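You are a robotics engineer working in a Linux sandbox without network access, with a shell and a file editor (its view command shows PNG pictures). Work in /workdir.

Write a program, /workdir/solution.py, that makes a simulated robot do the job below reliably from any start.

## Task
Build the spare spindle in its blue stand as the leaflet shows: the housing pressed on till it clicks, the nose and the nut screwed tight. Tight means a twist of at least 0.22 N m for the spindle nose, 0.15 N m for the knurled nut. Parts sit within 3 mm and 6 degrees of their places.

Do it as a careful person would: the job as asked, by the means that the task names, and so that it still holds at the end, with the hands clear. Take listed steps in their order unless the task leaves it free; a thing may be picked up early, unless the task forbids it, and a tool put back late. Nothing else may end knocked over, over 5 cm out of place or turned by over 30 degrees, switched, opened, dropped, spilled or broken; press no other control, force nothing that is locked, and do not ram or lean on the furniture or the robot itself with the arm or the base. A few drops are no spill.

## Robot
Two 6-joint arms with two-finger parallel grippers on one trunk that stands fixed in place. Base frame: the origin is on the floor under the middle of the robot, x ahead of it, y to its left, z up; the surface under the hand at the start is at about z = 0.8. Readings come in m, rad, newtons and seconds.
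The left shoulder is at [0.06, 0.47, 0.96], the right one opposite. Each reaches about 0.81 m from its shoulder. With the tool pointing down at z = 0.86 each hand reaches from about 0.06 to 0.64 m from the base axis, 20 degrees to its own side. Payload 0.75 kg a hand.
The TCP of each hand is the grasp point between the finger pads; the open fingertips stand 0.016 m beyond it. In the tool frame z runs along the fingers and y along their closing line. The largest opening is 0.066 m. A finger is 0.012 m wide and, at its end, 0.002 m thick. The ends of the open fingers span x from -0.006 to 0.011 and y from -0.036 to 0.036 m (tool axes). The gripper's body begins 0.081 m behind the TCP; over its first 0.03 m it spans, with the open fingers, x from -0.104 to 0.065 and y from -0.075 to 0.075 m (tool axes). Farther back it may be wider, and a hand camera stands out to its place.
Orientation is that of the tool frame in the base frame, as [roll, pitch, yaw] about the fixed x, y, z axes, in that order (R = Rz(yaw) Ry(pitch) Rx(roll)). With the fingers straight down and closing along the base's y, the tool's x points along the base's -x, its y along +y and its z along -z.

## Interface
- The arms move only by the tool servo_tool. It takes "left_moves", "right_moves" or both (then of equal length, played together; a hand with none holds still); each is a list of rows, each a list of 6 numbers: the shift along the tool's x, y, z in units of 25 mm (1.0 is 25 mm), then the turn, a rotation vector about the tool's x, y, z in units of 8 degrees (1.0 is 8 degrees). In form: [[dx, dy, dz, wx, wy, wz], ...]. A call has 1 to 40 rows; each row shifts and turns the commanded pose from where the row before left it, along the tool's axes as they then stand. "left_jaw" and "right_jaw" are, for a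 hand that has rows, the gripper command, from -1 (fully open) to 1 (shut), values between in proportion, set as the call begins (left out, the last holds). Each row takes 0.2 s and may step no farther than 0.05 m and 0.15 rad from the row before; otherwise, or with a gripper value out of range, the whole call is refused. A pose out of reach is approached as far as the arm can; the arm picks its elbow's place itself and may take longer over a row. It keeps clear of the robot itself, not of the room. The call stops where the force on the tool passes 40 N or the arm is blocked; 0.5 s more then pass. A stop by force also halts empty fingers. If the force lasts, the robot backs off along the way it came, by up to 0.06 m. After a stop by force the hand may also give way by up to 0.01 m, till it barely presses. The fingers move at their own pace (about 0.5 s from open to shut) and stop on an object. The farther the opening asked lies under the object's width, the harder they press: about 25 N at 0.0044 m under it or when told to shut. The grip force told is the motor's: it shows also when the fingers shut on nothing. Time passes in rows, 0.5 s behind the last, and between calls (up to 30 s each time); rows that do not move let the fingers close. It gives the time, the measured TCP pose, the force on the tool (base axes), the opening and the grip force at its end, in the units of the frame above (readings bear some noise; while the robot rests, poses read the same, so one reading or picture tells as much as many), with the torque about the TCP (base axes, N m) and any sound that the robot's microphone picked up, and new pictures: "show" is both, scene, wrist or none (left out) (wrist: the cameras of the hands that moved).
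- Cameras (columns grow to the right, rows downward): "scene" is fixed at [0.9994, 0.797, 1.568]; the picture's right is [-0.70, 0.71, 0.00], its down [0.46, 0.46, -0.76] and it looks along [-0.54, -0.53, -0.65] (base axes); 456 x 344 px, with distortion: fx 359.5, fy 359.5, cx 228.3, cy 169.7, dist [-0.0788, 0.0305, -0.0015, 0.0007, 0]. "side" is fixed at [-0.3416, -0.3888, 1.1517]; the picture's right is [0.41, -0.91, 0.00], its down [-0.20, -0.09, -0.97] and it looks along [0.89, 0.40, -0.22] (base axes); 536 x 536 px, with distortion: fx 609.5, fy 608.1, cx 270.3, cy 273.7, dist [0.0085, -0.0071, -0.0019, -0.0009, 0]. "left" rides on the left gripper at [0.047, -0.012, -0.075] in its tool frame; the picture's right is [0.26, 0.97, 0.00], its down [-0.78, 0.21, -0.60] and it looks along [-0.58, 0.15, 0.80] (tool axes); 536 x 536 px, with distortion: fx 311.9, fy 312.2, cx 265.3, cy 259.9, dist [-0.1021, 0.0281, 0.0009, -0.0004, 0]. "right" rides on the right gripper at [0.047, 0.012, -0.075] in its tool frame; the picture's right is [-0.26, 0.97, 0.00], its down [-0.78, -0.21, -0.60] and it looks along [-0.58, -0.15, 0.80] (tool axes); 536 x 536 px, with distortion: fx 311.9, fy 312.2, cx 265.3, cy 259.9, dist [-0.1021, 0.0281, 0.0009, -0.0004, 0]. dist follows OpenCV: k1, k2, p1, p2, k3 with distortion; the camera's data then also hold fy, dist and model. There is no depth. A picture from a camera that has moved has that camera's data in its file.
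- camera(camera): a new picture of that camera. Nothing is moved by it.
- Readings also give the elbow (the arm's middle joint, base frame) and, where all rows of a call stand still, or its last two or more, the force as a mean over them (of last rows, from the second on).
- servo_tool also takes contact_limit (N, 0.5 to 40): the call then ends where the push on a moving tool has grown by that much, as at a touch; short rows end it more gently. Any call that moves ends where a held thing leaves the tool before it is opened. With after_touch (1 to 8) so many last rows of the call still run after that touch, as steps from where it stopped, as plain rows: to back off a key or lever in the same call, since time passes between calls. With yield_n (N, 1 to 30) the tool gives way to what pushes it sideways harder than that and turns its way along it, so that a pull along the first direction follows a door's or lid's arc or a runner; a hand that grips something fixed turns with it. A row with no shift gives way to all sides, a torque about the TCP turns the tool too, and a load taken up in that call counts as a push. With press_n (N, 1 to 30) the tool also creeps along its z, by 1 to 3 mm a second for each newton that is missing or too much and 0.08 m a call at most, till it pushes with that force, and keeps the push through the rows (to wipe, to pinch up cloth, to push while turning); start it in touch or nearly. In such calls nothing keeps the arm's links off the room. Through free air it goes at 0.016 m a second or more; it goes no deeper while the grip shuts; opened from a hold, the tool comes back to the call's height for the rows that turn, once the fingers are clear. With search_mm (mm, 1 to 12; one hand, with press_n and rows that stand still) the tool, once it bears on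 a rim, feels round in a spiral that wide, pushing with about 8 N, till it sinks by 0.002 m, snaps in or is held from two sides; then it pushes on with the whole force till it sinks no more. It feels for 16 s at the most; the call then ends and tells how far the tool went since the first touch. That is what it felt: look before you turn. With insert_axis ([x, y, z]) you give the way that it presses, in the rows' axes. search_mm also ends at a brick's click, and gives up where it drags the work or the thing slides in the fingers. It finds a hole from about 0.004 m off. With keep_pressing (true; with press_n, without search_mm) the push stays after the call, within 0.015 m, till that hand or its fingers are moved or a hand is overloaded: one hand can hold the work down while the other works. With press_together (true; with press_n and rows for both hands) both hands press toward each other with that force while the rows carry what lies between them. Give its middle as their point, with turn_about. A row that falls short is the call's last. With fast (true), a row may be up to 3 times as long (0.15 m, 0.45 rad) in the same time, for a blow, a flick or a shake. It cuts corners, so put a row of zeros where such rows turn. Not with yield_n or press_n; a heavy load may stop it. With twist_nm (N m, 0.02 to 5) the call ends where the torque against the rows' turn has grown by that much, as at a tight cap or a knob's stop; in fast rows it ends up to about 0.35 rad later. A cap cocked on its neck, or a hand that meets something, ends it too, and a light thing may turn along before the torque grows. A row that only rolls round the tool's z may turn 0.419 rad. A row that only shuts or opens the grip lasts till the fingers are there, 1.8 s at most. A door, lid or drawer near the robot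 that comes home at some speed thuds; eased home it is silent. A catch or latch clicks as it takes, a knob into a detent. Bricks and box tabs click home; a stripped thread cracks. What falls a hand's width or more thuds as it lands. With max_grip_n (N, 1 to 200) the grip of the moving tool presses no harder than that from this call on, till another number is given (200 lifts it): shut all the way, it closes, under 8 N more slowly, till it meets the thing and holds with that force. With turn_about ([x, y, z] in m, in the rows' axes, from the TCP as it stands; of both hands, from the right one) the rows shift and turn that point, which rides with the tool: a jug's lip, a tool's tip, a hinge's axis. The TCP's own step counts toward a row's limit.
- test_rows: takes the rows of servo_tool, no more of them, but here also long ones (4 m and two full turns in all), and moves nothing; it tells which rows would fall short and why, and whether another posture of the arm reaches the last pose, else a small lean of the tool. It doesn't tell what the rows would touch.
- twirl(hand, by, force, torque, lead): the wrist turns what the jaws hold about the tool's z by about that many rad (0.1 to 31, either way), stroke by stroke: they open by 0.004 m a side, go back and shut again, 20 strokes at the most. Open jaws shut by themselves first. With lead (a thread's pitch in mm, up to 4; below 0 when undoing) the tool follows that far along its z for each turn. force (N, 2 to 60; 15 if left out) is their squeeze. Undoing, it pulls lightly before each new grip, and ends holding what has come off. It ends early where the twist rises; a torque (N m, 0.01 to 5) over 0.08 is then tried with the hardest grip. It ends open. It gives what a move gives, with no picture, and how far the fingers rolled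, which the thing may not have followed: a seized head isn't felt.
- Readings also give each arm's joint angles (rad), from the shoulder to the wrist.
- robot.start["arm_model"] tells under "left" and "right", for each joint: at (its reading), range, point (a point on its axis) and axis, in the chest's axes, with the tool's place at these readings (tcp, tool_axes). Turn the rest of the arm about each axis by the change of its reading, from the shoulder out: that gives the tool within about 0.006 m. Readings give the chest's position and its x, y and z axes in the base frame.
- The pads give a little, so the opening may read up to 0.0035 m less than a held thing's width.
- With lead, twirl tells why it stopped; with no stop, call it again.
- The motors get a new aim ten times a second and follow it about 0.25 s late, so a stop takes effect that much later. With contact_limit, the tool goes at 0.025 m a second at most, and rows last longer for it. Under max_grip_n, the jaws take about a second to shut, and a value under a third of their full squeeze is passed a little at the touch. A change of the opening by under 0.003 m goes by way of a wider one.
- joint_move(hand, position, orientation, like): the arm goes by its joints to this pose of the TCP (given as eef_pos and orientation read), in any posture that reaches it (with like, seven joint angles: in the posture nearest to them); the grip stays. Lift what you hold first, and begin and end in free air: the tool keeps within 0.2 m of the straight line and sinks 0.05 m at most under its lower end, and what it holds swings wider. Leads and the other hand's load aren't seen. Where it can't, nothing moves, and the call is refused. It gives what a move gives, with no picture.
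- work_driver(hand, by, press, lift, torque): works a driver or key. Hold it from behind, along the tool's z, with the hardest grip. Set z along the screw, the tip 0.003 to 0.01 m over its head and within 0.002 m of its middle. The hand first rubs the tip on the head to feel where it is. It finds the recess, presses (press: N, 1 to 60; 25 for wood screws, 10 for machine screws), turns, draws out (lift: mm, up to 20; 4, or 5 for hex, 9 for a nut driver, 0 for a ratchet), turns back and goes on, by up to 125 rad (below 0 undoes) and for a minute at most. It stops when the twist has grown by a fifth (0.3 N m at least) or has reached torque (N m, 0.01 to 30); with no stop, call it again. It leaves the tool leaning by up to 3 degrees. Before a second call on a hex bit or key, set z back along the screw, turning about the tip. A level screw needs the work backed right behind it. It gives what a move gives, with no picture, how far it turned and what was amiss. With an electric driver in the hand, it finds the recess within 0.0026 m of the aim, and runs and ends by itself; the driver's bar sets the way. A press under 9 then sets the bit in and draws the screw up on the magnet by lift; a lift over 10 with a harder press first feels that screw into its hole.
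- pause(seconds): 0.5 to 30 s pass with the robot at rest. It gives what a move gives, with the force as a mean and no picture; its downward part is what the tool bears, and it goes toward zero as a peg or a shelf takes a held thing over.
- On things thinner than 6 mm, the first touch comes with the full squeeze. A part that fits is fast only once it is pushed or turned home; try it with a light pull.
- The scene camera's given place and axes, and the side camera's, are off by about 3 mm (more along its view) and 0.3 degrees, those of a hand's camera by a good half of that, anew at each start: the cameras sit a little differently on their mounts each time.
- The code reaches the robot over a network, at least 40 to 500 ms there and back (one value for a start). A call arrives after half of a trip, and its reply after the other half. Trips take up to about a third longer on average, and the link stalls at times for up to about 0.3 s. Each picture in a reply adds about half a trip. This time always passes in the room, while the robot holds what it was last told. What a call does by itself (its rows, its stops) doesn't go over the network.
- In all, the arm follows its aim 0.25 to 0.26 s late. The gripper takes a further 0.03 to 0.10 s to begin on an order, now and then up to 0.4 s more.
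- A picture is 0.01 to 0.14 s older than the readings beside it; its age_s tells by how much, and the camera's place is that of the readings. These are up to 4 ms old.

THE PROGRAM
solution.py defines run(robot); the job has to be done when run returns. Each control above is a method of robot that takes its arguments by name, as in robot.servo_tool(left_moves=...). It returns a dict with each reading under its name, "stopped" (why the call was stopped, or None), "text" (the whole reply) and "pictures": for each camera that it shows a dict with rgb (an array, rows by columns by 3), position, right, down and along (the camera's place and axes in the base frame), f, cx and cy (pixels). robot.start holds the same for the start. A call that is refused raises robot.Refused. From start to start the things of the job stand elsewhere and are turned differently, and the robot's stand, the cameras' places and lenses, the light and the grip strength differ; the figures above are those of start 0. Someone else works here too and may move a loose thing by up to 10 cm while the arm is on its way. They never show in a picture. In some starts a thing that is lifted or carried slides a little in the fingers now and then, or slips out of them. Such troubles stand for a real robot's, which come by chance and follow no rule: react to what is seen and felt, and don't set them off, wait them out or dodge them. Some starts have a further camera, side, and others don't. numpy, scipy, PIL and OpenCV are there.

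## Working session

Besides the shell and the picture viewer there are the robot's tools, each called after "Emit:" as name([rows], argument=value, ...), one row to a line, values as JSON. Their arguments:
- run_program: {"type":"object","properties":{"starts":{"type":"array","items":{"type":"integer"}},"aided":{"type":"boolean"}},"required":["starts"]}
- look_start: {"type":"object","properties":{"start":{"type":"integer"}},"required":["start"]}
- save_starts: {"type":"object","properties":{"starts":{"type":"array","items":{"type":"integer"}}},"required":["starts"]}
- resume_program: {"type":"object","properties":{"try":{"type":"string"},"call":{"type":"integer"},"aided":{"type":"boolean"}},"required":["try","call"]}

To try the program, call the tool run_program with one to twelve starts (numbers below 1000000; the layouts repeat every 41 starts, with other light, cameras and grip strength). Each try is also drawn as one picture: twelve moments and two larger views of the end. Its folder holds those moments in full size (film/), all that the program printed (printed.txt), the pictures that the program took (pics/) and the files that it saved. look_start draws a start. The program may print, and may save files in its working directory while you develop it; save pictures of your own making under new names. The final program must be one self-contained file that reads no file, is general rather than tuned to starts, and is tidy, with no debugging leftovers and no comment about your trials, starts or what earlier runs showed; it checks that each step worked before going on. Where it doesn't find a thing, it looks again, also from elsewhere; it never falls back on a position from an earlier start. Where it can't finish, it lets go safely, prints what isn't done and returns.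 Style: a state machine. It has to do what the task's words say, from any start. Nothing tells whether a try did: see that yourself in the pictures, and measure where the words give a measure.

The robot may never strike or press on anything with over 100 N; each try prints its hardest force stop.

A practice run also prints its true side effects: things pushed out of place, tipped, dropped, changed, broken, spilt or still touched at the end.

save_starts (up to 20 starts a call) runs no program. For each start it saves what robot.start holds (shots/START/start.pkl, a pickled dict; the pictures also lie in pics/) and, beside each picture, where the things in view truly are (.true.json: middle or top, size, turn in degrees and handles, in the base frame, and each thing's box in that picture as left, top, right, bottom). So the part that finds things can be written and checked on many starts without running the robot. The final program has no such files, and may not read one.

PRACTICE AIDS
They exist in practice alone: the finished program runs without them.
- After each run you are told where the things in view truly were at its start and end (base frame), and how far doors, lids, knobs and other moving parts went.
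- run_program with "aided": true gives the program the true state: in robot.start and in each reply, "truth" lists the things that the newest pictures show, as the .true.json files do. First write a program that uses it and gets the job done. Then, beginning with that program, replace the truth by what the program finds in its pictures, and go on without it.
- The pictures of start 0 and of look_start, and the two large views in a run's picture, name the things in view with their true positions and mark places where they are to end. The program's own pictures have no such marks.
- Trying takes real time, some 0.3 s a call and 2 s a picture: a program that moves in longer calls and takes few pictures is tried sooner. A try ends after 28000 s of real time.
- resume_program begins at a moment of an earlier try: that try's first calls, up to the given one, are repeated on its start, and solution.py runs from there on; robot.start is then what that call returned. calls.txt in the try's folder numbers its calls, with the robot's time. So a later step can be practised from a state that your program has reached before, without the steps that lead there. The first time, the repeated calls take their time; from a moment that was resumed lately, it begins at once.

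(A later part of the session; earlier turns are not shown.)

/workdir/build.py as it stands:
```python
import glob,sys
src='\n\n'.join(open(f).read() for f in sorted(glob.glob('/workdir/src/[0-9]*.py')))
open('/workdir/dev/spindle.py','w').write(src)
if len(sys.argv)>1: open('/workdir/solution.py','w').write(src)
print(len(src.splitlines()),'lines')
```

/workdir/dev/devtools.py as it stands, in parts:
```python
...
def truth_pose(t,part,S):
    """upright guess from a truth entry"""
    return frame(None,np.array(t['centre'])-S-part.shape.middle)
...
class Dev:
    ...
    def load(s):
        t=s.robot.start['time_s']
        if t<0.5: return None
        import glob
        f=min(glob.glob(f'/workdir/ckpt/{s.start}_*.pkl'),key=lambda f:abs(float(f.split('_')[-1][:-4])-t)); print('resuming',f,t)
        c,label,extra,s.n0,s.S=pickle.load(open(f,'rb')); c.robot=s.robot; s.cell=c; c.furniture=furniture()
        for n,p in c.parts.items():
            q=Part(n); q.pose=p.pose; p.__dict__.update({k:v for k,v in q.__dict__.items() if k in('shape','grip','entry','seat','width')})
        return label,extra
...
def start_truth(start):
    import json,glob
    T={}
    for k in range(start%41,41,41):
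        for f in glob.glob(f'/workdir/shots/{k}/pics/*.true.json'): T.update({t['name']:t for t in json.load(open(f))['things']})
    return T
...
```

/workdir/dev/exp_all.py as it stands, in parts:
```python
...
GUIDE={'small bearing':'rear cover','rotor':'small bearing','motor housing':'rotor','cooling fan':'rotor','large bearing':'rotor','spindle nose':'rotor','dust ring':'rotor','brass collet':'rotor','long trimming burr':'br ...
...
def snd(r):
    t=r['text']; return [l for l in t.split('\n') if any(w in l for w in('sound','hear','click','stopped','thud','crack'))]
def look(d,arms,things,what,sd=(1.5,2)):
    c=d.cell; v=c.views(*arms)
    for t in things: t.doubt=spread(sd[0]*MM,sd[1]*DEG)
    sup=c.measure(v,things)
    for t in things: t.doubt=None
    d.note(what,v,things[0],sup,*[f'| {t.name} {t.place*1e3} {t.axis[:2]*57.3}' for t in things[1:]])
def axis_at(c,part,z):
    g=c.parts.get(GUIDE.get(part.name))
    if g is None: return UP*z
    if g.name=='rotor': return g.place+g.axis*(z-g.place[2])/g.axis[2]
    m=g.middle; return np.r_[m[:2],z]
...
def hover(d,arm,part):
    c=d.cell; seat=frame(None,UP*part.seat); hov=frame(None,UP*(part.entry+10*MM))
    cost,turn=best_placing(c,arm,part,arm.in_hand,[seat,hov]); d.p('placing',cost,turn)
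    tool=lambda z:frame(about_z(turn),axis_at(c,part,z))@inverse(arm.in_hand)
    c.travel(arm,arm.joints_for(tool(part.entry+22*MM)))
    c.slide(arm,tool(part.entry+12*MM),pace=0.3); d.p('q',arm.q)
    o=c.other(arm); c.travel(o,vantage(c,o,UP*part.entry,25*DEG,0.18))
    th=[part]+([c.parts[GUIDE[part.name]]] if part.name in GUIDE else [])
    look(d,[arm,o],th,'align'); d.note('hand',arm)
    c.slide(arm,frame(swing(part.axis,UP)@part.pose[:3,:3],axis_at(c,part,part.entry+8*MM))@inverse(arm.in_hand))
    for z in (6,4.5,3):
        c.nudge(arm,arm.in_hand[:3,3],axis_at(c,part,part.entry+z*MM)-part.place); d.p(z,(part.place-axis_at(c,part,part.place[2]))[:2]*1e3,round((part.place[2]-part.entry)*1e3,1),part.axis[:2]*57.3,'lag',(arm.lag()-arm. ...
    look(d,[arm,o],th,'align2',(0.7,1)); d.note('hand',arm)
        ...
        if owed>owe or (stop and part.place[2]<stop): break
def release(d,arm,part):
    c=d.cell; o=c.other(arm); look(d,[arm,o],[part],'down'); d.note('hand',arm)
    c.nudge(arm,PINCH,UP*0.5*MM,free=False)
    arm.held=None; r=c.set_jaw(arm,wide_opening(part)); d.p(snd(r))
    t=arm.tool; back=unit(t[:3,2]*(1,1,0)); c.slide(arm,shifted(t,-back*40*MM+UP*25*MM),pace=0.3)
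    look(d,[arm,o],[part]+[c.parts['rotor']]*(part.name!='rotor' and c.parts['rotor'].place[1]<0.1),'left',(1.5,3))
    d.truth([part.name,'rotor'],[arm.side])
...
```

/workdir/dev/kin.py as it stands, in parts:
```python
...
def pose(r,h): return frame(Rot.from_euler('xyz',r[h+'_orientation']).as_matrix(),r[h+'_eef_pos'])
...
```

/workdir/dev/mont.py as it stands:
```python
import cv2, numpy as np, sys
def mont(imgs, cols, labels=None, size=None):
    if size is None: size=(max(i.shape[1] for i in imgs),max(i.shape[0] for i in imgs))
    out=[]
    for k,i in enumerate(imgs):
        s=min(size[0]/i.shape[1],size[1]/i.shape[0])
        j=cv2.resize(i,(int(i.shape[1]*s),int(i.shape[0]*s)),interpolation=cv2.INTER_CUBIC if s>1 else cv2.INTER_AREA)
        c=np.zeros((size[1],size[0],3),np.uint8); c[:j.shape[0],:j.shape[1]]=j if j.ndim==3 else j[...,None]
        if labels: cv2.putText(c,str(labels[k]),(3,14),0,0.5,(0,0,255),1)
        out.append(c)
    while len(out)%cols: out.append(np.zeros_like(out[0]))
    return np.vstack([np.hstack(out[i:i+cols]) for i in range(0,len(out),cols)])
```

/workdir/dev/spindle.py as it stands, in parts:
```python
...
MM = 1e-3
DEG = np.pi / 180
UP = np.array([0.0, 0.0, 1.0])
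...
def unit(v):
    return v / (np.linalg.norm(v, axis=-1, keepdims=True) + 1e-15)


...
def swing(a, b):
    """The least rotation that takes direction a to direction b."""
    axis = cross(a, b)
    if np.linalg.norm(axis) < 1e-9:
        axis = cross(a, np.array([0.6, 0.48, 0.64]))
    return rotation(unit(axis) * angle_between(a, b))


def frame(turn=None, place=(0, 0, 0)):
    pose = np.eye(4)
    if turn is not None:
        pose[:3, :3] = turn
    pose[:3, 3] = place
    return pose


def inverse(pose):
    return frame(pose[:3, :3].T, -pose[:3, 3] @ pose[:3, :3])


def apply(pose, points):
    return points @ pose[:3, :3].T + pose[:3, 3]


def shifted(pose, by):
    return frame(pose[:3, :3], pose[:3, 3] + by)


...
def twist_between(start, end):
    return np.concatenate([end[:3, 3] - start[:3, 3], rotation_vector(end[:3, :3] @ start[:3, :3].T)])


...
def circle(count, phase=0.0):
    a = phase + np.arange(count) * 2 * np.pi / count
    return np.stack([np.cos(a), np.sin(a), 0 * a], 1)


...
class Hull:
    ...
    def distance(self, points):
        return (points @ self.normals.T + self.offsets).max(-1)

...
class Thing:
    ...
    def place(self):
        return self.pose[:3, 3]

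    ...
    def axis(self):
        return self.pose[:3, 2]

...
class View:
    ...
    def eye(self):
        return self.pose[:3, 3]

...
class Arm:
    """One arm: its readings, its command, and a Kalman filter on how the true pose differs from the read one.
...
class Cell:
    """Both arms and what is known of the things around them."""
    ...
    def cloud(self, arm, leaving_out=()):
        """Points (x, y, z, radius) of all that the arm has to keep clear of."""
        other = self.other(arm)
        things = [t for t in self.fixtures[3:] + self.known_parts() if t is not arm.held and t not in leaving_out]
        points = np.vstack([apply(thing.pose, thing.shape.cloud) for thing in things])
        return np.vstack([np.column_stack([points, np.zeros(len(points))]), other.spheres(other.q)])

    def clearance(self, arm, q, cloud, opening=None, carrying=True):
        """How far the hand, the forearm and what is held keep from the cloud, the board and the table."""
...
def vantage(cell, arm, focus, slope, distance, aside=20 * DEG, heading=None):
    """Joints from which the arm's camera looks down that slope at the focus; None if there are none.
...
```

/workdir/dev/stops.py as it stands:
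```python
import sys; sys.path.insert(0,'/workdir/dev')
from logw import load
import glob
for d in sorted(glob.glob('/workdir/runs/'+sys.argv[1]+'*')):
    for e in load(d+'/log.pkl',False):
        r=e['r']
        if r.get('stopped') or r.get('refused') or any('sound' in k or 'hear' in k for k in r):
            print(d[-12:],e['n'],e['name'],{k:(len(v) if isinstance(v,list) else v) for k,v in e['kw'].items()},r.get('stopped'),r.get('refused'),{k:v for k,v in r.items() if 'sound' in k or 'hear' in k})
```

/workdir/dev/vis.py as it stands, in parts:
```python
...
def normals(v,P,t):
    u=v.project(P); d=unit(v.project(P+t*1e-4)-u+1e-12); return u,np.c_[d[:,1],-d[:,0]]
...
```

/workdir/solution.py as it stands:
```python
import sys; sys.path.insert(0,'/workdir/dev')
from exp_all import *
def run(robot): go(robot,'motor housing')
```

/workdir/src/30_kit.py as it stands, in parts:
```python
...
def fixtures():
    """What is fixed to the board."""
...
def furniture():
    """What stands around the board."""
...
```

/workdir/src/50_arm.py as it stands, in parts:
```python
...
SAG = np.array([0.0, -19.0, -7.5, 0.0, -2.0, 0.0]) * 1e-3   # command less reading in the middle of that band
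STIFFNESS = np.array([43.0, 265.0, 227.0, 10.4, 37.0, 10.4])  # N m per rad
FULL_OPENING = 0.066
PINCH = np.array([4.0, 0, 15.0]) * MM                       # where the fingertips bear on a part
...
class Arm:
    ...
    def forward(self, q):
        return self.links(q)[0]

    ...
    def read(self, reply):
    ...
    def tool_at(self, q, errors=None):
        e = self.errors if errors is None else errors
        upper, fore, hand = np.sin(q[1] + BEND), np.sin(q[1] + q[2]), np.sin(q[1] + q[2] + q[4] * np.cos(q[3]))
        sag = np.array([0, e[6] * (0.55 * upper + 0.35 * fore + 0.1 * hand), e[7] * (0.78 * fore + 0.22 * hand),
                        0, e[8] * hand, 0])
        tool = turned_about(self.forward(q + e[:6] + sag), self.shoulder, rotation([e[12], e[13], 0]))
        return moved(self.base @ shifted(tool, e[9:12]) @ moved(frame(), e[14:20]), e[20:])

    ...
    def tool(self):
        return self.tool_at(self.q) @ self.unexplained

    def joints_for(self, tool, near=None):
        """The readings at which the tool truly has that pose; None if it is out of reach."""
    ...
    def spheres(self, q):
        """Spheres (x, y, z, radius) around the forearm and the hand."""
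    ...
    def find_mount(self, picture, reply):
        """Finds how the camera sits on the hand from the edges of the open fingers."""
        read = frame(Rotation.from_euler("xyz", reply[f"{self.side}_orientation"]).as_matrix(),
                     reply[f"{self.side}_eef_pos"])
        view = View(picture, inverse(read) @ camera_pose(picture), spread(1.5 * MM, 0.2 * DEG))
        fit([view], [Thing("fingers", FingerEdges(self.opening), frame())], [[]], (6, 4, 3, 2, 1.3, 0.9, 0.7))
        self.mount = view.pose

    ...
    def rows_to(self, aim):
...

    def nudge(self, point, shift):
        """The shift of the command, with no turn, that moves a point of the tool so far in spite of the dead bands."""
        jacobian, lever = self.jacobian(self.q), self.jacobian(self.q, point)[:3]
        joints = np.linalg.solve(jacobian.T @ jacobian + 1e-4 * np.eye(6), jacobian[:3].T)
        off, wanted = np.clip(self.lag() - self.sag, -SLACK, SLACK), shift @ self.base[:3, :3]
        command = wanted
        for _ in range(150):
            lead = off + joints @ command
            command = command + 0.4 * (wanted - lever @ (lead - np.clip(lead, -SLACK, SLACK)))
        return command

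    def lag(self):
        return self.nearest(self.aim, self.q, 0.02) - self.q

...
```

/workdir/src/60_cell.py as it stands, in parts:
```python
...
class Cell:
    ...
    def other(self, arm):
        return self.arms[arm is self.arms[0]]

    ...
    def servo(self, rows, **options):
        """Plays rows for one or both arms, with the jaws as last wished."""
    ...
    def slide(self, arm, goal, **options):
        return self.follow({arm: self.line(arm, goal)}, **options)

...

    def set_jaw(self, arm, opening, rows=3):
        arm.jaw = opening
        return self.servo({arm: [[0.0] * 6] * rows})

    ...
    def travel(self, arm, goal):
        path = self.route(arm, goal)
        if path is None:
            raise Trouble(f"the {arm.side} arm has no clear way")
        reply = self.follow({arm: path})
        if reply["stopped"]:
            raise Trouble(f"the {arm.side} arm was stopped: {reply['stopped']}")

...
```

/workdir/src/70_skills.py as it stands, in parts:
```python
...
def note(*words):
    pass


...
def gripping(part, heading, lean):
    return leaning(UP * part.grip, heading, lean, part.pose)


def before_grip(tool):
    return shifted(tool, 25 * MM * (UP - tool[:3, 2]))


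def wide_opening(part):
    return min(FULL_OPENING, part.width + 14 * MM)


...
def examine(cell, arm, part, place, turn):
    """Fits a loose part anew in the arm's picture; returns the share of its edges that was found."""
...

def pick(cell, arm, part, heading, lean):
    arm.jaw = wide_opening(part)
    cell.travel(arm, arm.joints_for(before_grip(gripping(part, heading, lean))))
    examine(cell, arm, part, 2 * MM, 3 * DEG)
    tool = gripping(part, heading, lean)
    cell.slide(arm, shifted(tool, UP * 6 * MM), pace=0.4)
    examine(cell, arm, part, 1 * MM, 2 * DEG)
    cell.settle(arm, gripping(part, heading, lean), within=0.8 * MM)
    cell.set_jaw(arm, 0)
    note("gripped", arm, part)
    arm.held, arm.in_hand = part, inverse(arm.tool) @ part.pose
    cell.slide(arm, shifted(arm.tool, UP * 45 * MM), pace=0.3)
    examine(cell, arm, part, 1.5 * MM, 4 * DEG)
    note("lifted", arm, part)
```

```bash
cd /workdir; cat > dev/t22.py <<'E'
from devtools import *
class R: pass
def offline(s):
    r=R(); r.start=pickle.load(open(f'/workdir/shots/{s}/start.pkl','rb')); c=Cell(r); T=start_truth(s); S=np.r_[T['spindle build stand']['centre'][:2],0.81]
    for a in c.arms: a.base=frame(None,-S); a.q=a.parked.copy(); a.find_mount(r.start['pictures'][a.side],r.start)
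    for n,p in c.parts.items():
        if n in T: p.pose=truth_pose(T[n],p,S)
    return c
if __name__=='__main__':
    c=offline(0); a=c.arms[1]; f=np.array((0,-0.06,0)); q=vantage(c,a,f,55*DEG,0.3); print(q,a.tool_at(q)[:3,3])
    for t in np.linspace(0,1,8):
        qq=a.parked+(q-a.parked)*t; sp=a.spheres(qq)
        print(round(c.clearance(a,qq,c.cloud(a))*1e3),[round((h.distance(sp[:,:3])-sp[:,3]).min()*1e3) for h in c.furniture])
E
python dev/t22.py; cat runs/015_start0/notes.txt; python dev/stops.py 015
```

```text
[ 0.92  0.04  1.76 -0.01  1.08  0.05] [-0.08 -0.13  0.19]
12 [12, 540, 72, 302, 402, 452, 420, 230]
5 [5, 516, 59, 285, 385, 435, 396, 229]
18 [18, 490, 69, 269, 369, 419, 370, 224]
44 [44, 464, 67, 251, 351, 401, 344, 216]
43 [43, 437, 63, 232, 332, 382, 317, 203]
46 [46, 410, 78, 215, 315, 365, 290, 187]
39 [39, 383, 61, 198, 298, 348, 273, 167]
50 [55, 357, 71, 183, 283, 333, 258, 143]
[4] #1 calib stand [0. 0. 0.] tilt [0. 0.] stand:240/0.75 [ -7.   -7.8  -2.6  -1.4 -90.2 -46.3]
[6] #2 calib stand [0. 0. 0.] tilt [0. 0.] stand:413/0.74 [ 0.9  1.3 -0.8  2.6  4.9  0.9]
[8] #3 calib stand [0. 0. 0.] tilt [0. 0.] stand:86/0.80 [-0.5  0.1 -0.5 -2.3 -2.4  0.6]
```

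```bash
cd /workdir; cat > dev/ed.py <<'E'
def sub(f,a,b,n=1):
    f=f if '/' in f else [g for g in __import__('glob').glob('/workdir/src/'+f+'*')][0]
    s=open(f).read(); assert a in s,(f,a); assert n!=1 or s.count(a)==1,('many',f,a); open(f,'w').write(s.replace(a,b))
E
python - <<'E'
import sys; sys.path.insert(0,'/workdir/dev')
from ed import sub
sub('20','''        self.reach = np.linalg.norm(self.corners - self.middle, axis=1).max()

    def distance(self, points):
        return (points @ self.normals.T + self.offsets).max(-1)
''','''        self.reach = np.linalg.norm(self.corners - self.middle, axis=1).max()
        bevels = [way for way in itertools.product((-1.0, 0, 1), repeat=3) if np.count_nonzero(way) > 1]
        self.ways = np.vstack([self.normals, unit(np.array(bevels))]).T
        self.extents = (self.corners @ self.ways).max(0)

    def distance(self, points):
        return (points @ self.ways - self.extents).max(-1)
''')
sub('50','[-0.85 * self.sign, -0.8, 2.25, 0, 1.1, 0]','[-1.15 * self.sign, -0.8, 2.25, 0, 1.1, 0]')
E
python build.py; python dev/t22.py
```

```text
1086 lines
[ 0.92  0.04  1.76 -0.01  1.08  0.05] [-0.08 -0.13  0.19]
50 [67, 502, 112, 368, 446, 496, 614, 230]
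50 [70, 478, 102, 347, 429, 479, 590, 229]
50 [72, 454, 110, 325, 410, 460, 563, 224]
50 [76, 431, 102, 304, 388, 438, 536, 216]
50 [95, 409, 103, 278, 366, 416, 509, 203]
50 [92, 390, 101, 250, 342, 392, 482, 187]
50 [84, 372, 95, 225, 317, 363, 448, 167]
50 [75, 357, 99, 197, 293, 333, 408, 149]
```

Emit:
run_program(starts=[0], aided=true)

```text
start 0: the program crashed; ended at 110 s after 52 calls; force stops 0; side effects: none; picture: runs/016_start0/film.png
truly, at the start (base frame, m): rear cover middle [0.349, 0.209, 0.823], turned -38.0 degrees; small bearing middle [0.26, -0.135, 0.811], turned -45.0 degrees; rotor middle [0.475, 0.215, 0.89], turned -90.0 degrees; cooling fan middle [0.248, 0.063, 0.805], turned 162.0 degrees; large bearing middle [0.347, -0.319, 0.806], turned 153.0 degrees; dust ring middle [0.425, -0.192, 0.814], turned 3.0 degrees; brass collet middle [0.311, -0.212, 0.819], turned 135.0 degrees; long trimming burr middle [0.485, -0.23, 0.835], turned -90.0 degrees; motor housing middle [0.355, 0.106, 0.847], turned 146.0 degrees; spindle nose middle [0.46, -0.135, 0.828], turned -90.0 degrees; knurled nut middle [0.371, -0.15, 0.821], turned -117.0 degrees; spindle build stand middle [0.395, -0.01, 0.826], turned -90.0 degrees; spindle kit board middle [0.4, -0.01, 0.82], turned -90.0 degrees; toggle clamp lever middle [0.629, -0.097, 0.917], turned to -0.0 degrees (shut 0.0, open 62.0)
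truly, at the end (base frame, m): rear cover middle [0.395, -0.011, 0.848], turned -113.0 degrees; small bearing middle [0.26, -0.135, 0.811], turned -45.0 degrees; rotor middle [0.475, 0.215, 0.89], turned -90.0 degrees; cooling fan middle [0.248, 0.063, 0.805], turned 162.0 degrees; large bearing middle [0.347, -0.319, 0.806], turned 153.0 degrees; dust ring middle [0.425, -0.192, 0.814], turned 3.0 degrees; brass collet middle [0.311, -0.212, 0.819], turned 135.0 degrees; long trimming burr middle [0.485, -0.23, 0.835], turned -90.0 degrees; motor housing middle [0.355, 0.106, 0.847], turned 146.0 degrees; spindle nose middle [0.46, -0.135, 0.828], turned -90.0 degrees; knurled nut middle [0.371, -0.15, 0.821], turned -117.0 degrees; spindle build stand middle [0.395, -0.01, 0.826], turned -90.0 degrees; spindle kit board middle [0.4, -0.01, 0.82], turned -90.0 degrees; toggle clamp lever middle [0.629, -0.097, 0.917], turned to -0.0 degrees (shut 0.0, open 62.0); black router burr middle [0.69, 0.181, 0.85], turned 0.0 degrees; collet nut middle [0.69, 0.208, 0.85], turned 0.0 degrees
truly, parts that move: toggle clamp lever turns from 0 (shut) to 62 (open) degrees: -0 at the start, -0 to -0 on the way, -0 at the end
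Traceback (most recent call last):
  File "solution.py", line 3, in run
    def run(robot): go(robot,'motor housing')
                    ~~^^^^^^^^^^^^^^^^^^^^^^^
  File "/workdir/dev/exp_all.py", line 61, in go
    part=c.parts[n]; arm=fetch(d,part); hover(d,arm,part); d.save('hover '+n,arm.side); sink(d,arm,part); release(d,arm,part); d.save(n)
                                                                                                          ~~~~~~~^^^^^^^^^^^^
  File "/workdir/dev/exp_all.py", line 53, in release
    look(d,[arm,o],[part]+[c.parts['rotor']]*(part.name!='rotor' and c.parts['rotor'].place[1]<0.1),'left',(1.5,3))
                          ~~~~~~~~~~~~~~~~~~^^~~~~~~~~~~~~~~~~~~~~~~~~~~~~~~~~~~~~~~~~~~~~~~~~~~~~~
TypeError: can't multiply sequence by non-int of type 'numpy.bool'
```

```bash
cd /workdir; sed -i "s/\*(part.name!='rotor' and c.parts\['rotor'\].place\[1\]<0.1)/*int(part.name!='rotor' and c.parts['rotor'].place[1]<0.1)/" dev/exp_all.py; tail -n +8 runs/016_start0/notes.txt | cut -c1-200
```

```text
[17] rear cover [(np.float64(1.49), 'left'), (inf, 'right')]
[19] #7 examine rear cover [-45.43 219.68  -0.35] tilt [-1.1 -0.6] cover:601/0.69
[21] #8 examine rear cover [-45.84 219.05   0.12] tilt [-0.5 -0.4] cover:735/0.63
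[24] gripped left open 51.2 pinch [-46.12 218.96  12.65] F [ 2.4 -5.3  0.2] 
[26] #9 examine rear cover [-45.84 217.82  45.1 ] tilt [-0.3 -0.3] cover:648/0.59
[26] lifted left open 51.2 pinch [-46.46 217.21  58.46] F [ 0.2 -1.5 -4.1] grip pt [-0.41  0.21  0.73] lean 34.9 side -0.1
[27] TRUTH rear cover [-46. 217.  46.] tilt 0 yaw -38.0 [45. 72.]
[27] placing 0.2556744315448566 5.061454830783556
[29] q [-0.98  0.54  1.5   0.26  0.58 -0.53]
[31] #10 align rear cover [-0.05  1.89 42.08] tilt [ 0.3 -0. ] stand:333/0.76 cover:660/0.58 stand:357/0.60 cover:237/0.49
[31] hand left open 51.3 pinch [ 0.45  1.65 56.51] F [-1.6  0.9 -0.5] grip pt [ 1.22 -0.1   0.9 ] lean 35.2 side 0.1
[33] 6 [-0.84  0.31] 5.8 [ 0.5  -0.67] lag [ -2.09 -12.88   8.24   0.25   0.5    1.34]
[34] 4.5 [-1.62  0.04] 2.4 [ 0.26 -0.1 ] lag [ 3.27 -0.77  4.93 -0.23 -0.72  1.21]
[35] 3 [0.26 0.97] 2.7 [ 0.25 -0.1 ] lag [ 2.2  17.11 -7.61  0.25 -4.54  0.67]
[36] #11 align2 rear cover [ 0.93  0.2  35.91] tilt [-0.1  0.1] stand:348/0.75 cover:657/0.59 stand:325/0.63 cover:243/0.62
[36] hand left open 51.3 pinch [ 0.86  0.28 50.57] F [-3.3  3.2  0.1] grip pt [0.9  0.   1.39] lean 34.9 side -0.0
[37] CHECKPOINT hover rear cover call 37 time 92.0 real 95 cpu 14
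[38] sink [ 2.16 -0.92] 36.3 [-0.36  0.58] owed 1.8 F [ 0.9 -1.9  0.4] lag [-5.  9. 13.  6. -3. -9.]
[39] sink [-0.04 -0.01] 33.7 [-0.18  0.34] owed 0.4 F [ 1.6 -3.  -2. ] lag [-3. -4.  8.  2.  3. -3.]
[40] sink [-0.7   0.76] 31.7 [-0.31  0.51] owed 0.0 F [ 1.1 -1.3 -0.7] lag [-3.  9.  7.  1. -4. -0.]
[41] sink [-0.88  0.26] 29.9 [-0.45  0.95] owed 0.0 F [ 1.2 -2.6 -0.2] lag [ 3. 15.  7.  2. -3.  1.]
[42] sink [-0.81  0.21] 29.5 [-0.46  1.02] owed 1.0 F [-0.1 -0.8  0.5] lag [ 2. 19.  8.  4. -6. -3.]
[43] sink [-0.79 -0.03] 27.2 [-0.44  1.03] owed 0.1 F [ 0.  -1.   0.6] lag [ 3. 17.  8.  2. -4. -1.]
[44] sink [-0.87  0.13] 25.3 [-0.43  1.03] owed 0.1 F [ 1.1 -1.5  0.8] lag [ 3. 17.  7.  2. -4. -1.]
[45] sink [-0.5  -0.39] 25.2 [-0.62  1.13] owed 2.0 F [ 0.2 -1.1  2.8] lag [ 3. 20.  8. -1. -5. -1.]
[46] sink [-0.1  -1.05] 25.3 [-0.71  1.2 ] owed 4.1 F [-0.9  0.2  4. ] lag [ 4. 22. 12.  0. -8. -2.]
[47] sink [ 0.35 -1.61] 25.2 [-0.89  1.42] owed 6.0 F [-1.   1.4  7.4] lag [ 4. 24. 12. -1. -6. -4.]
[48] sink [ 0.75 -1.23] 25.0 [-0.94  1.44] owed 7.8 F [-1.9  1.1  8.7] lag [  4.  27.  14.   3.  -8. -10.]
[49] #12 down rear cover [ 0.42 -0.94 25.  ] tilt [-0.5  0.4] stand:392/0.77 cover:581/0.64 stand:299/0.74 cover:179/0.59
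[49] hand left open 51.3 pinch [ 0.55 -1.03 39.45] F [-2.1  1.2  9.2] grip pt [ 1.1  -0.01  0.99] lean 35.9 side -0.5
[51] []
```

Emit:
resume_program(try="016_start0", call=18, aided=true)

```text
start 0: the program crashed; ended at 59 s after 1 calls; force stops 1, the hardest at 52 N; side effects: none; picture: runs/017_start0/film.png
truly, at the start (base frame, m): rear cover middle [0.349, 0.209, 0.823], turned -38.0 degrees; small bearing middle [0.26, -0.135, 0.811], turned -45.0 degrees; rotor middle [0.475, 0.215, 0.89], turned -90.0 degrees; cooling fan middle [0.248, 0.063, 0.805], turned 162.0 degrees; large bearing middle [0.347, -0.319, 0.806], turned 153.0 degrees; dust ring middle [0.425, -0.192, 0.814], turned 3.0 degrees; brass collet middle [0.311, -0.212, 0.819], turned 135.0 degrees; long trimming burr middle [0.485, -0.23, 0.835], turned -90.0 degrees; motor housing middle [0.355, 0.106, 0.847], turned 146.0 degrees; spindle nose middle [0.46, -0.135, 0.828], turned -90.0 degrees; knurled nut middle [0.371, -0.15, 0.821], turned -117.0 degrees; spindle build stand middle [0.395, -0.01, 0.826], turned -90.0 degrees; spindle kit board middle [0.4, -0.01, 0.82], turned -90.0 degrees; toggle clamp lever middle [0.629, -0.097, 0.917], turned to -0.0 degrees (shut 0.0, open 62.0)
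truly, at the end (base frame, m): rear cover middle [0.349, 0.209, 0.823], turned -38.0 degrees; small bearing middle [0.26, -0.135, 0.811], turned -45.0 degrees; rotor middle [0.475, 0.215, 0.89], turned -90.0 degrees; cooling fan middle [0.248, 0.063, 0.805], turned 162.0 degrees; large bearing middle [0.347, -0.319, 0.806], turned 153.0 degrees; dust ring middle [0.425, -0.192, 0.814], turned 3.0 degrees; brass collet middle [0.311, -0.212, 0.819], turned 135.0 degrees; long trimming burr middle [0.485, -0.23, 0.835], turned -90.0 degrees; motor housing middle [0.355, 0.106, 0.847], turned 146.0 degrees; spindle nose middle [0.46, -0.135, 0.828], turned -90.0 degrees; knurled nut middle [0.371, -0.15, 0.821], turned -117.0 degrees; spindle kit board middle [0.4, -0.01, 0.82], turned -90.0 degrees; spindle build stand middle [0.395, -0.01, 0.826], turned -90.0 degrees; spindle leaflet middle [0.397, 0.547, 0.933], turned -97.0 degrees; collet nut middle [0.69, 0.208, 0.85], turned 0.0 degrees; black router burr middle [0.69, 0.181, 0.85], turned 0.0 degrees
truly, parts that move: toggle clamp lever turns from 0 (shut) to 62 (open) degrees: -0 at the start, -0 to -0 on the way, -0 at the end
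resuming /workdir/ckpt/0_49.6.pkl 55.6
Traceback (most recent call last):
  File "solution.py", line 3, in run
    def run(robot): go(robot,'motor housing')
                    ~~^^^^^^^^^^^^^^^^^^^^^^^
  File "/workdir/dev/exp_all.py", line 61, in go
    part=c.parts[n]; arm=fetch(d,part); hover(d,arm,part); d.save('hover '+n,arm.side); sink(d,arm,part); release(d,arm,part); d.save(n)
                         ~~~~~^^^^^^^^
  File "/workdir/dev/exp_all.py", line 22, in fetch
    pick(c,arm,part,heading,lean)
    ~~~~^^^^^^^^^^^^^^^^^^^^^^^^^
  File "/workdir/dev/spindle.py", line 1075, in pick
    cell.travel(arm, arm.joints_for(before_grip(gripping(part, heading, lean))))
    ~~~~~~~~~~~^^^^^^^^^^^^^^^^^^^^^^^^^^^^^^^^^^^^^^^^^^^^^^^^^^^^^^^^^^^^^^^^^
  File "/workdir/dev/spindle.py", line 973, in travel
    raise Trouble(f"the {arm.side} arm was stopped: {reply['stopped']}")
spindle.Trouble: the left arm was stopped: stopped in row 13 (left hand): the force on the tool passed its limit at 52 N (the readings are from after the stop); the commanded pose is now the measured one
```

```bash
cd /workdir; python - <<'E'
import sys; sys.path.insert(0,'/workdir/dev')
from ed import sub
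sub('dev/devtools.py',"print('resuming',f,t)","print('resuming',f,t); assert abs(float(f.split('_')[-1][:-4])-t)<0.3")
from devtools import *
L=load('runs/016_start0/log.pkl',False)
a=Arm('left',L[0]['r'])
for e in L[31:50]:
    q0=a.q; a.read(e['r']); m=np.array(e['kw'].get('left_moves',[[0]*6]))
    print(e['n'],e['name'][:5],len(m),(m.sum(0)*np.r_[25,25,25,139.6,139.6,139.6]).round(1),'dq',((a.q-q0)*1e3).round(1),'dT',(twist_between(a.forward(q0),a.forward(a.q)).reshape(2,3)@a.forward(q0)[:3,:3]*1e3).ravel().round(1),e['r']['time_s'])
print(L[38]['r']['text'])
E
```

```text
31 servo 1 [0. 0. 0. 0. 0. 0.] dq [   78.8   241.    331.    255.5 -1095.7   525.2] dT [-125.8  -75.8  178.9  220.8 -518.1  606.8] 84.6
32 servo 1 [ -2.5  -4.1   1.3   1.2 -10.4   4.3] dq [ -0.7  12.  -15.    5.5   0.3  -5.5] dT [-2.3 -1.   2.9 -1.5 -4.  -0.7] 86.3
33 servo 1 [ -1.3  -0.1 -10.    0.    0.    0. ] dq [-4.4  0.9 -0.4 -0.8 15.4 -1.2] dT [ 3.5 -0.9  0.  -5.5 14.1  2. ] 87.4
34 servo 1 [3.6 3.4 7.5 0.  0.  0. ] dq [ -0.4   0.2  16.8  10.4 -27.  -12.8] dT [  2.2  -0.    2.8   4.  -10.1  -1.3] 88.3
35 servo 1 [-0.6 -0.   6.2  0.   0.   0. ] dq [ 3.8  0.4 -1.9 -2.1  1.   3.5] dT [-1.   1.8  0.2 -1.  -0.1 -1.7] 89.1
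36 servo 1 [0. 0. 0. 0. 0. 0.] dq [ 0.2 -0.4  0.4  0.4 -3.4 -0.8] dT [-0.6 -0.2 -0.1  1.5 -3.  -0.7] 90.0
37 pause 1 [0. 0. 0. 0. 0. 0.] dq [ 0.9 -0.3  0.1 -2.4 -0.6  2.8] dT [-0.1  0.2 -0.   1.  -0.  -0. ] 92.0
38 servo 1 [ 5.3 -1.6 -0.4  0.   0.   0. ] dq [ -0.2   0.9   1.3   9.3 -10.  -10.4] dT [-1.3 -0.1  0.6  0.4 -9.1 -2.1] 92.8
39 servo 1 [-1.4 -0.6 -5.4  0.   0.   0. ] dq [-2.2  0.2  7.1  0.7 -1.9 -1.3] dT [ 3.2 -0.5  1.  -0.4  5.1  2.3] 93.7
40 servo 1 [4.8 0.2 6.8 0.  0.  0. ] dq [ -1.1  -0.7  10.8  13.2 -11.9 -16.9] dT [ 1.9  0.6  1.3 -2.1 -4.2 -3.2] 94.5
41 servo 1 [2.6 3.4 4.6 0.  0.  0. ] dq [  1.3   0.4   9.2   0.9 -18.6   0.9] dT [ 0.8 -0.1  1.6  6.1 -6.9  2.1] 95.4
42 servo 1 [1.3 0.3 2.2 0.  0.  0. ] dq [ 0.4  0.5  1.4 -0.  -3.3  0.2] dT [ 0.2  0.1  0.5  1.  -1.   0.1] 96.3
43 servo 1 [0.6 0.2 1.4 0.  0.  0. ] dq [-0.1  4.3  0.6  2.6 -4.7 -3. ] dT [ 1.  0.  2. -0. -0. -0.] 97.1
44 servo 1 [0.9 0.2 1.8 0.  0.  0. ] dq [ 0.2  2.7  2.4  2.4 -4.9 -2.6] dT [1.1 0.2 1.5 0.  0.  0. ] 98.0
45 servo 1 [1.2 0.3 1.9 0.  0.  0. ] dq [-0.3  0.9  0.8  5.4 -4.8 -3.3] dT [-0.4 -0.1  0.5  0.1 -3.9  1.9] 98.8
46 servo 1 [0.9 0.5 1.7 0.  0.  0. ] dq [-0.   1.3 -1.9  1.  -1.3  0.1] dT [-0.6 -0.2  0.3  0.5 -2.   1. ] 99.7
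47 servo 1 [1.1 0.6 1.6 0.  0.  0. ] dq [ 0.6  0.2  2.1  2.7 -7.6 -0.2] dT [-0.5 -0.   0.4  2.1 -4.9  2. ] 100.5
48 servo 1 [1.3 0.7 1.5 0.  0.  0. ] dq [ 1.5 -0.2  2.  -1.4 -3.4  3.9] dT [ 0.1  0.6  0.3  1.1 -0.9  1.7] 101.4
49 servo 1 [0. 0. 0. 0. 0. 0.] dq [-0.5  0.1  0.6  3.5 -0.8 -1.9] dT [ 0.1  0.   0.1 -0.9 -0.9  1.7] 102.2
time_s: 92.8
left_eef_pos: [0.405, 0.0083, 0.8709]
left_orientation: [-3.091, 0.553, 2.537]
left_force: [0.9, -1.9, 0.4]
left_torque: [0.07, 0.11, 0.05]
left_gripper_width: 0.0513
left_grip_force: 24.7
left_joint angles: [0.979, 0.56, 0.0, 1.503, -0.278, 0.559, 0.559]
left_elbow: [0.1762, 0.2946, 1.1804]
right_eef_pos: [0.3445, -0.075, 0.8889]
right_orientation: [3.103, 0.958, -2.267]
right_force: [-1.3, -1.3, 1.4]
right_torque: [-0.06, 0.08, 0.01]
right_gripper_width: 0.0658
right_grip_force: 0.1
right_joint angles: [0.958, 0.255, 0.0, 2.201, 0.112, -0.274, -0.059]
right_elbow: [0.1357, -0.36, 1.2344]
left joints allow a turn about the tool's z of: [3.491, -2.443]
chest position: [0.0001, -0.0001, 0.9601]
chest axes: [[1.0, 0.0, 0.0], [0.0, 1.0, 0.0], [0.0, 0.0, 1.0]]
```

```bash
cd /workdir; python - <<'E'
import sys; sys.path.insert(0,'/workdir/dev')
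from ed import sub
s=open('src/50_arm.py').read(); a=s.index("    def nudge(self"); b=s.index("    def lag(self)")
s=s[:a]+'''    def slant(self, q):
        """A steep way down, per unit of height, along which all large joints keep turning, so that none sticks."""
        jacobian = self.jacobian(q)
        ways = circle(12, q[0] + np.pi / 12) * 0.5 - UP
        rates = ways @ np.linalg.solve(jacobian.T @ jacobian + 1e-4 * np.eye(6), jacobian[:3].T).T
        return self.base[:3, :3] @ ways[(np.abs(rates) / STICKING).min(1).argmax()]

    def shift_rows(self, shift, step):
        """Rows that shift the command with no turn."""
        start, by = self.aim, self.forward(self.q)[:3, :3] @ (shift @ self.tool[:3, :3])
        by = 0.5 * (by + shift @ self.base[:3, :3])
        count = 1 + int(np.linalg.norm(by) / step)
        return [row for k in range(count) for row in self.rows_to(shifted(start, by * (k + 1) / count))]

'''+s[b:]
s=s.replace("STIFFNESS =","STICKING = np.array([2.5, 4.0, 6.0, 1e-9, 2.0, 1e-9])          # how much further each joint sticks at rest, mrad\nSTIFFNESS =",1)
open('src/50_arm.py','w').write(s)
s=open('src/60_cell.py').read(); a=s.index("    def nudge(self"); b=s.index("    def set_jaw(self")
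s=s[:a]+'''    def shift(self, arm, by, step=4 * MM, **options):
        return self.servo({arm: arm.shift_rows(by, step)}, **options)

'''+s[b:]
open('src/60_cell.py','w').write(s)
E
python - <<'E'
import sys; sys.path.insert(0,'/workdir/dev')
from ed import sub
sub('50','''        start, by = self.aim, self.forward(self.q)[:3, :3] @ (shift @ self.tool[:3, :3])
        by = 0.5 * (by + shift @ self.base[:3, :3])
''','''        start = self.aim
        by = self.forward(self.joints_for(shifted(self.tool_at(self.q), shift), self.q))[:3, 3] - self.forward(self.q)[:3, 3]
''')
s=open('/workdir/src/70_skills.py').read(); a=s.index("def pick(")
s=s[:a]+'''def pick(cell, arm, part, heading, lean):
    arm.jaw = wide_opening(part)
    way = unit(before_grip(gripping(part, heading, lean))[:3, 3] - gripping(part, heading, lean)[:3, 3])
    cell.travel(arm, arm.joints_for(shifted(gripping(part, heading, lean), way * 50 * MM)))
    examine(cell, arm, part, 2 * MM, 3 * DEG)
    cell.slide(arm, shifted(gripping(part, heading, lean), way * 24 * MM), pace=0.3)
    cell.shift(arm, apply(part.pose, UP * part.grip) + way * 11 * MM - apply(arm.tool, PINCH))
    examine(cell, arm, part, 1 * MM, 2 * DEG)
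    cell.shift(arm, apply(part.pose, UP * part.grip) - apply(arm.tool, PINCH))
    note("at grip", arm, (apply(part.pose, UP * part.grip) - apply(arm.tool, PINCH)) * 1e3)
    cell.set_jaw(arm, 0)
    note("gripped", arm, part)
    arm.held, arm.in_hand = part, inverse(arm.tool) @ part.pose
    cell.slide(arm, shifted(arm.tool, UP * 45 * MM), pace=0.3)
    examine(cell, arm, part, 1.5 * MM, 4 * DEG)
    note("lifted", arm, part)
'''
open('/workdir/src/70_skills.py','w').write(s)
s=open('/workdir/dev/exp_all.py').read(); a=s.index("    c.travel(arm,arm.joints_for(tool(part.entry+22"); b=s.index("def release")
s=s[:a]+'''    way=arm.slant(arm.joints_for(tool(part.entry))); d.p('way',way)
    c.travel(arm,arm.joints_for(shifted(tool(part.entry),-way*42*MM)))
    o=c.other(arm); c.travel(o,vantage(c,o,UP*(part.entry+0.005),25*DEG,0.18))
    th=[part]+([c.parts[GUIDE[part.name]]] if part.name in GUIDE else [])
    c.slide(arm,shifted(tool(part.entry),-way*32*MM),pace=0.3); d.p('q',arm.q)
    look(d,[arm,o],th,'align'); d.note('hand',arm)
    goal=lambda h:axis_at(c,part,part.entry)-way*h*MM
    def rep(h): d.p('glide',h,(part.place-goal(h))*1e3,part.axis[:2]*57.3,'lag',(arm.lag()-arm.sag)*1e3)
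    c.slide(arm,frame(swing(part.axis,UP)@part.pose[:3,:3],goal(22))@inverse(arm.in_hand),pace=0.3); rep(22)
    for h in (14,6.5):
        c.shift(arm,goal(h)-part.place,3*MM); rep(h)
    look(d,[arm,o],th,'align2',(0.7,1)); d.note('hand',arm); rep(6.5)
    return way
def sink(d,arm,part,stop=None,owe=6*MM):
    c=d.cell; owed=0
    c.shift(arm,axis_at(c,part,part.entry-0.5*MM)-part.place,3*MM); d.p('mouth',(part.place-axis_at(c,part,part.entry-0.5*MM))*1e3)
    for i in range(80):
        z=part.place[2]; step=3*MM if z>part.entry-4*MM else np.clip((z-part.seat)/1.5,3*MM,15*MM)
        miss=axis_at(c,part,z-step)-part.place; gain=0.3*(z>part.seat+3*MM)
        c.shift(arm,miss*(gain,gain,1),3*MM); went=z-part.place[2]
        owed=max(0,owed+step-went)*(0.5 if went>0.7*step else 1)
        d.p('sink',(part.place-axis_at(c,part,part.place[2]))[:2]*1e3,round(part.place[2]*1e3,1),part.axis[:2]*57.3,'owed',round(owed*1e3,1),'F',arm.force,'lag',((arm.lag()-arm.sag)*1e3).round(0),*snd(d.robot.last))
        if owed>owe or (stop and part.place[2]<stop): break
'''+s[b:]
s=s.replace("c.nudge(arm,PINCH,UP*0.5*MM,free=False)","c.shift(arm,UP*6*MM)")
open('/workdir/dev/exp_all.py','w').write(s)
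E
python build.py
```

```text
1079 lines
```

Emit:
resume_program(try="016_start0", call=17, aided=true)

```text
start 0: the program crashed; ended at 49 s after 0 calls; force stops 0; side effects: none; picture: runs/018_start0/film.png
truly, at the start (base frame, m): rear cover middle [0.349, 0.209, 0.823], turned -38.0 degrees; small bearing middle [0.26, -0.135, 0.811], turned -45.0 degrees; rotor middle [0.475, 0.215, 0.89], turned -90.0 degrees; cooling fan middle [0.248, 0.063, 0.805], turned 162.0 degrees; large bearing middle [0.347, -0.319, 0.806], turned 153.0 degrees; dust ring middle [0.425, -0.192, 0.814], turned 3.0 degrees; brass collet middle [0.311, -0.212, 0.819], turned 135.0 degrees; long trimming burr middle [0.485, -0.23, 0.835], turned -90.0 degrees; motor housing middle [0.355, 0.106, 0.847], turned 146.0 degrees; spindle nose middle [0.46, -0.135, 0.828], turned -90.0 degrees; knurled nut middle [0.371, -0.15, 0.821], turned -117.0 degrees; spindle build stand middle [0.395, -0.01, 0.826], turned -90.0 degrees; spindle kit board middle [0.4, -0.01, 0.82], turned -90.0 degrees; toggle clamp lever middle [0.629, -0.097, 0.917], turned to -0.0 degrees (shut 0.0, open 62.0)
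truly, at the end (base frame, m): rear cover middle [0.349, 0.209, 0.823], turned -38.0 degrees; small bearing middle [0.26, -0.135, 0.811], turned -45.0 degrees; rotor middle [0.475, 0.215, 0.89], turned -90.0 degrees; cooling fan middle [0.248, 0.063, 0.805], turned 162.0 degrees; large bearing middle [0.347, -0.319, 0.806], turned 153.0 degrees; dust ring middle [0.425, -0.192, 0.814], turned 3.0 degrees; brass collet middle [0.311, -0.212, 0.819], turned 135.0 degrees; long trimming burr middle [0.485, -0.23, 0.835], turned -90.0 degrees; motor housing middle [0.355, 0.106, 0.847], turned 146.0 degrees; spindle nose middle [0.46, -0.135, 0.828], turned -90.0 degrees; knurled nut middle [0.371, -0.15, 0.821], turned -117.0 degrees; spindle build stand middle [0.395, -0.01, 0.826], turned -90.0 degrees; spindle leaflet middle [0.397, 0.547, 0.933], turned -97.0 degrees; spindle kit board middle [0.4, -0.01, 0.82], turned -90.0 degrees
truly, parts that move: toggle clamp lever turns from 0 (shut) to 62 (open) degrees: -0 at the start, -0 to -0 on the way, -0 at the end
resuming /workdir/ckpt/0_49.6.pkl 49.1
Traceback (most recent call last):
  File "solution.py", line 3, in run
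    def run(robot): go(robot,'motor housing')
                    ~~^^^^^^^^^^^^^^^^^^^^^^^
  File "/workdir/dev/exp_all.py", line 60, in go
    d=Dev(robot); st=d.load()
                     ~~~~~~^^
  File "/workdir/dev/devtools.py", line 54, in load
    f=min(glob.glob(f'/workdir/ckpt/{s.start}_*.pkl'),key=lambda f:abs(float(f.split('_')[-1][:-4])-t)); print('resuming',f,t); assert abs(float(f.split('_')[-1][:-4])-t)<0.3
                                                                                                                                       ^^^^^^^^^^^^^^^^^^^^^^^^^^^^^^^^^^^^^^^
AssertionError
```

```bash
cd /workdir; cat runs/018_start0/notes.txt | cut -c1-230
```

```text
(no output)
```

```bash
cd /workdir; python - <<'E'
import sys; sys.path.insert(0,'/workdir/dev')
from ed import sub
s=open('dev/devtools.py').read(); a=s.index("        f=min(glob"); b=s.index("        for n,p in c.parts.items():\n            q=Part")
s=s[:a]+'''        for f in sorted(glob.glob(f'/workdir/ckpt/{s.start}_*.pkl'),key=lambda f:abs(float(f.split('_')[-1][:-4])-t))[:6]:
            c,label,extra,s.n0,s.S=pickle.load(open(f,'rb'))
            if max(np.abs(Arm(a.side,s.robot.start).q-a.q).max() for a in c.arms)<0.012: break
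        else: raise SystemExit('no checkpoint fits')
        print('resuming',f,t,label); c.robot=s.robot; s.cell=c; c.furniture=furniture(); c.fixtures=fixtures()
'''+s[b:]
open('dev/devtools.py','w').write(s)
E
```

```text
(no output)
```

Emit:
resume_program(try="016_start0", call=17, aided=true)

```text
start 0: the program ran to its end; ended at 346 s after 136 calls; force stops 0; side effects: none; picture: runs/019_start0/film.png
truly, at the start (base frame, m): rear cover middle [0.349, 0.209, 0.823], turned -38.0 degrees; small bearing middle [0.26, -0.135, 0.811], turned -45.0 degrees; rotor middle [0.475, 0.215, 0.89], turned -90.0 degrees; cooling fan middle [0.248, 0.063, 0.805], turned 162.0 degrees; large bearing middle [0.347, -0.319, 0.806], turned 153.0 degrees; dust ring middle [0.425, -0.192, 0.814], turned 3.0 degrees; brass collet middle [0.311, -0.212, 0.819], turned 135.0 degrees; long trimming burr middle [0.485, -0.23, 0.835], turned -90.0 degrees; motor housing middle [0.355, 0.106, 0.847], turned 146.0 degrees; spindle nose middle [0.46, -0.135, 0.828], turned -90.0 degrees; knurled nut middle [0.371, -0.15, 0.821], turned -117.0 degrees; spindle build stand middle [0.395, -0.01, 0.826], turned -90.0 degrees; spindle kit board middle [0.4, -0.01, 0.82], turned -90.0 degrees; toggle clamp lever middle [0.629, -0.097, 0.917], turned to -0.0 degrees (shut 0.0, open 62.0)
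truly, at the end (base frame, m): rear cover middle [0.395, -0.011, 0.848], turned -113.0 degrees; small bearing middle [0.11, -0.161, 0.052], turned -86.0 degrees; rotor middle [0.395, -0.011, 0.913], turned 150.0 degrees; cooling fan middle [0.248, 0.063, 0.805], turned 162.0 degrees; large bearing middle [0.347, -0.319, 0.806], turned 153.0 degrees; dust ring middle [0.425, -0.192, 0.814], turned 3.0 degrees; brass collet middle [0.311, -0.212, 0.819], turned 135.0 degrees; long trimming burr middle [0.485, -0.23, 0.835], turned -90.0 degrees; motor housing middle [0.395, -0.011, 0.893], turned 142.0 degrees; spindle nose middle [0.46, -0.135, 0.828], turned -90.0 degrees; knurled nut middle [0.371, -0.15, 0.821], turned -117.0 degrees; spindle build stand middle [0.395, -0.01, 0.826], turned -90.0 degrees; spindle kit board middle [0.4, -0.01, 0.82], turned -90.0 degrees; toggle clamp lever middle [0.629, -0.097, 0.917], turned to -0.0 degrees (shut 0.0, open 62.0); black router burr middle [0.69, 0.181, 0.85], turned 0.0 degrees; collet nut middle [0.69, 0.208, 0.85], turned 0.0 degrees
truly, parts that move: toggle clamp lever turns from 0 (shut) to 62 (open) degrees: -0 at the start, -0 to -0 on the way, -0 at the end; toggle clamp arm turns from -1 (shut) to 100 (open) degrees: 0 at the start, 0 to 0 on the way, 0 at the end
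resuming /workdir/ckpt/0_49.6.pkl 49.1 setup
```

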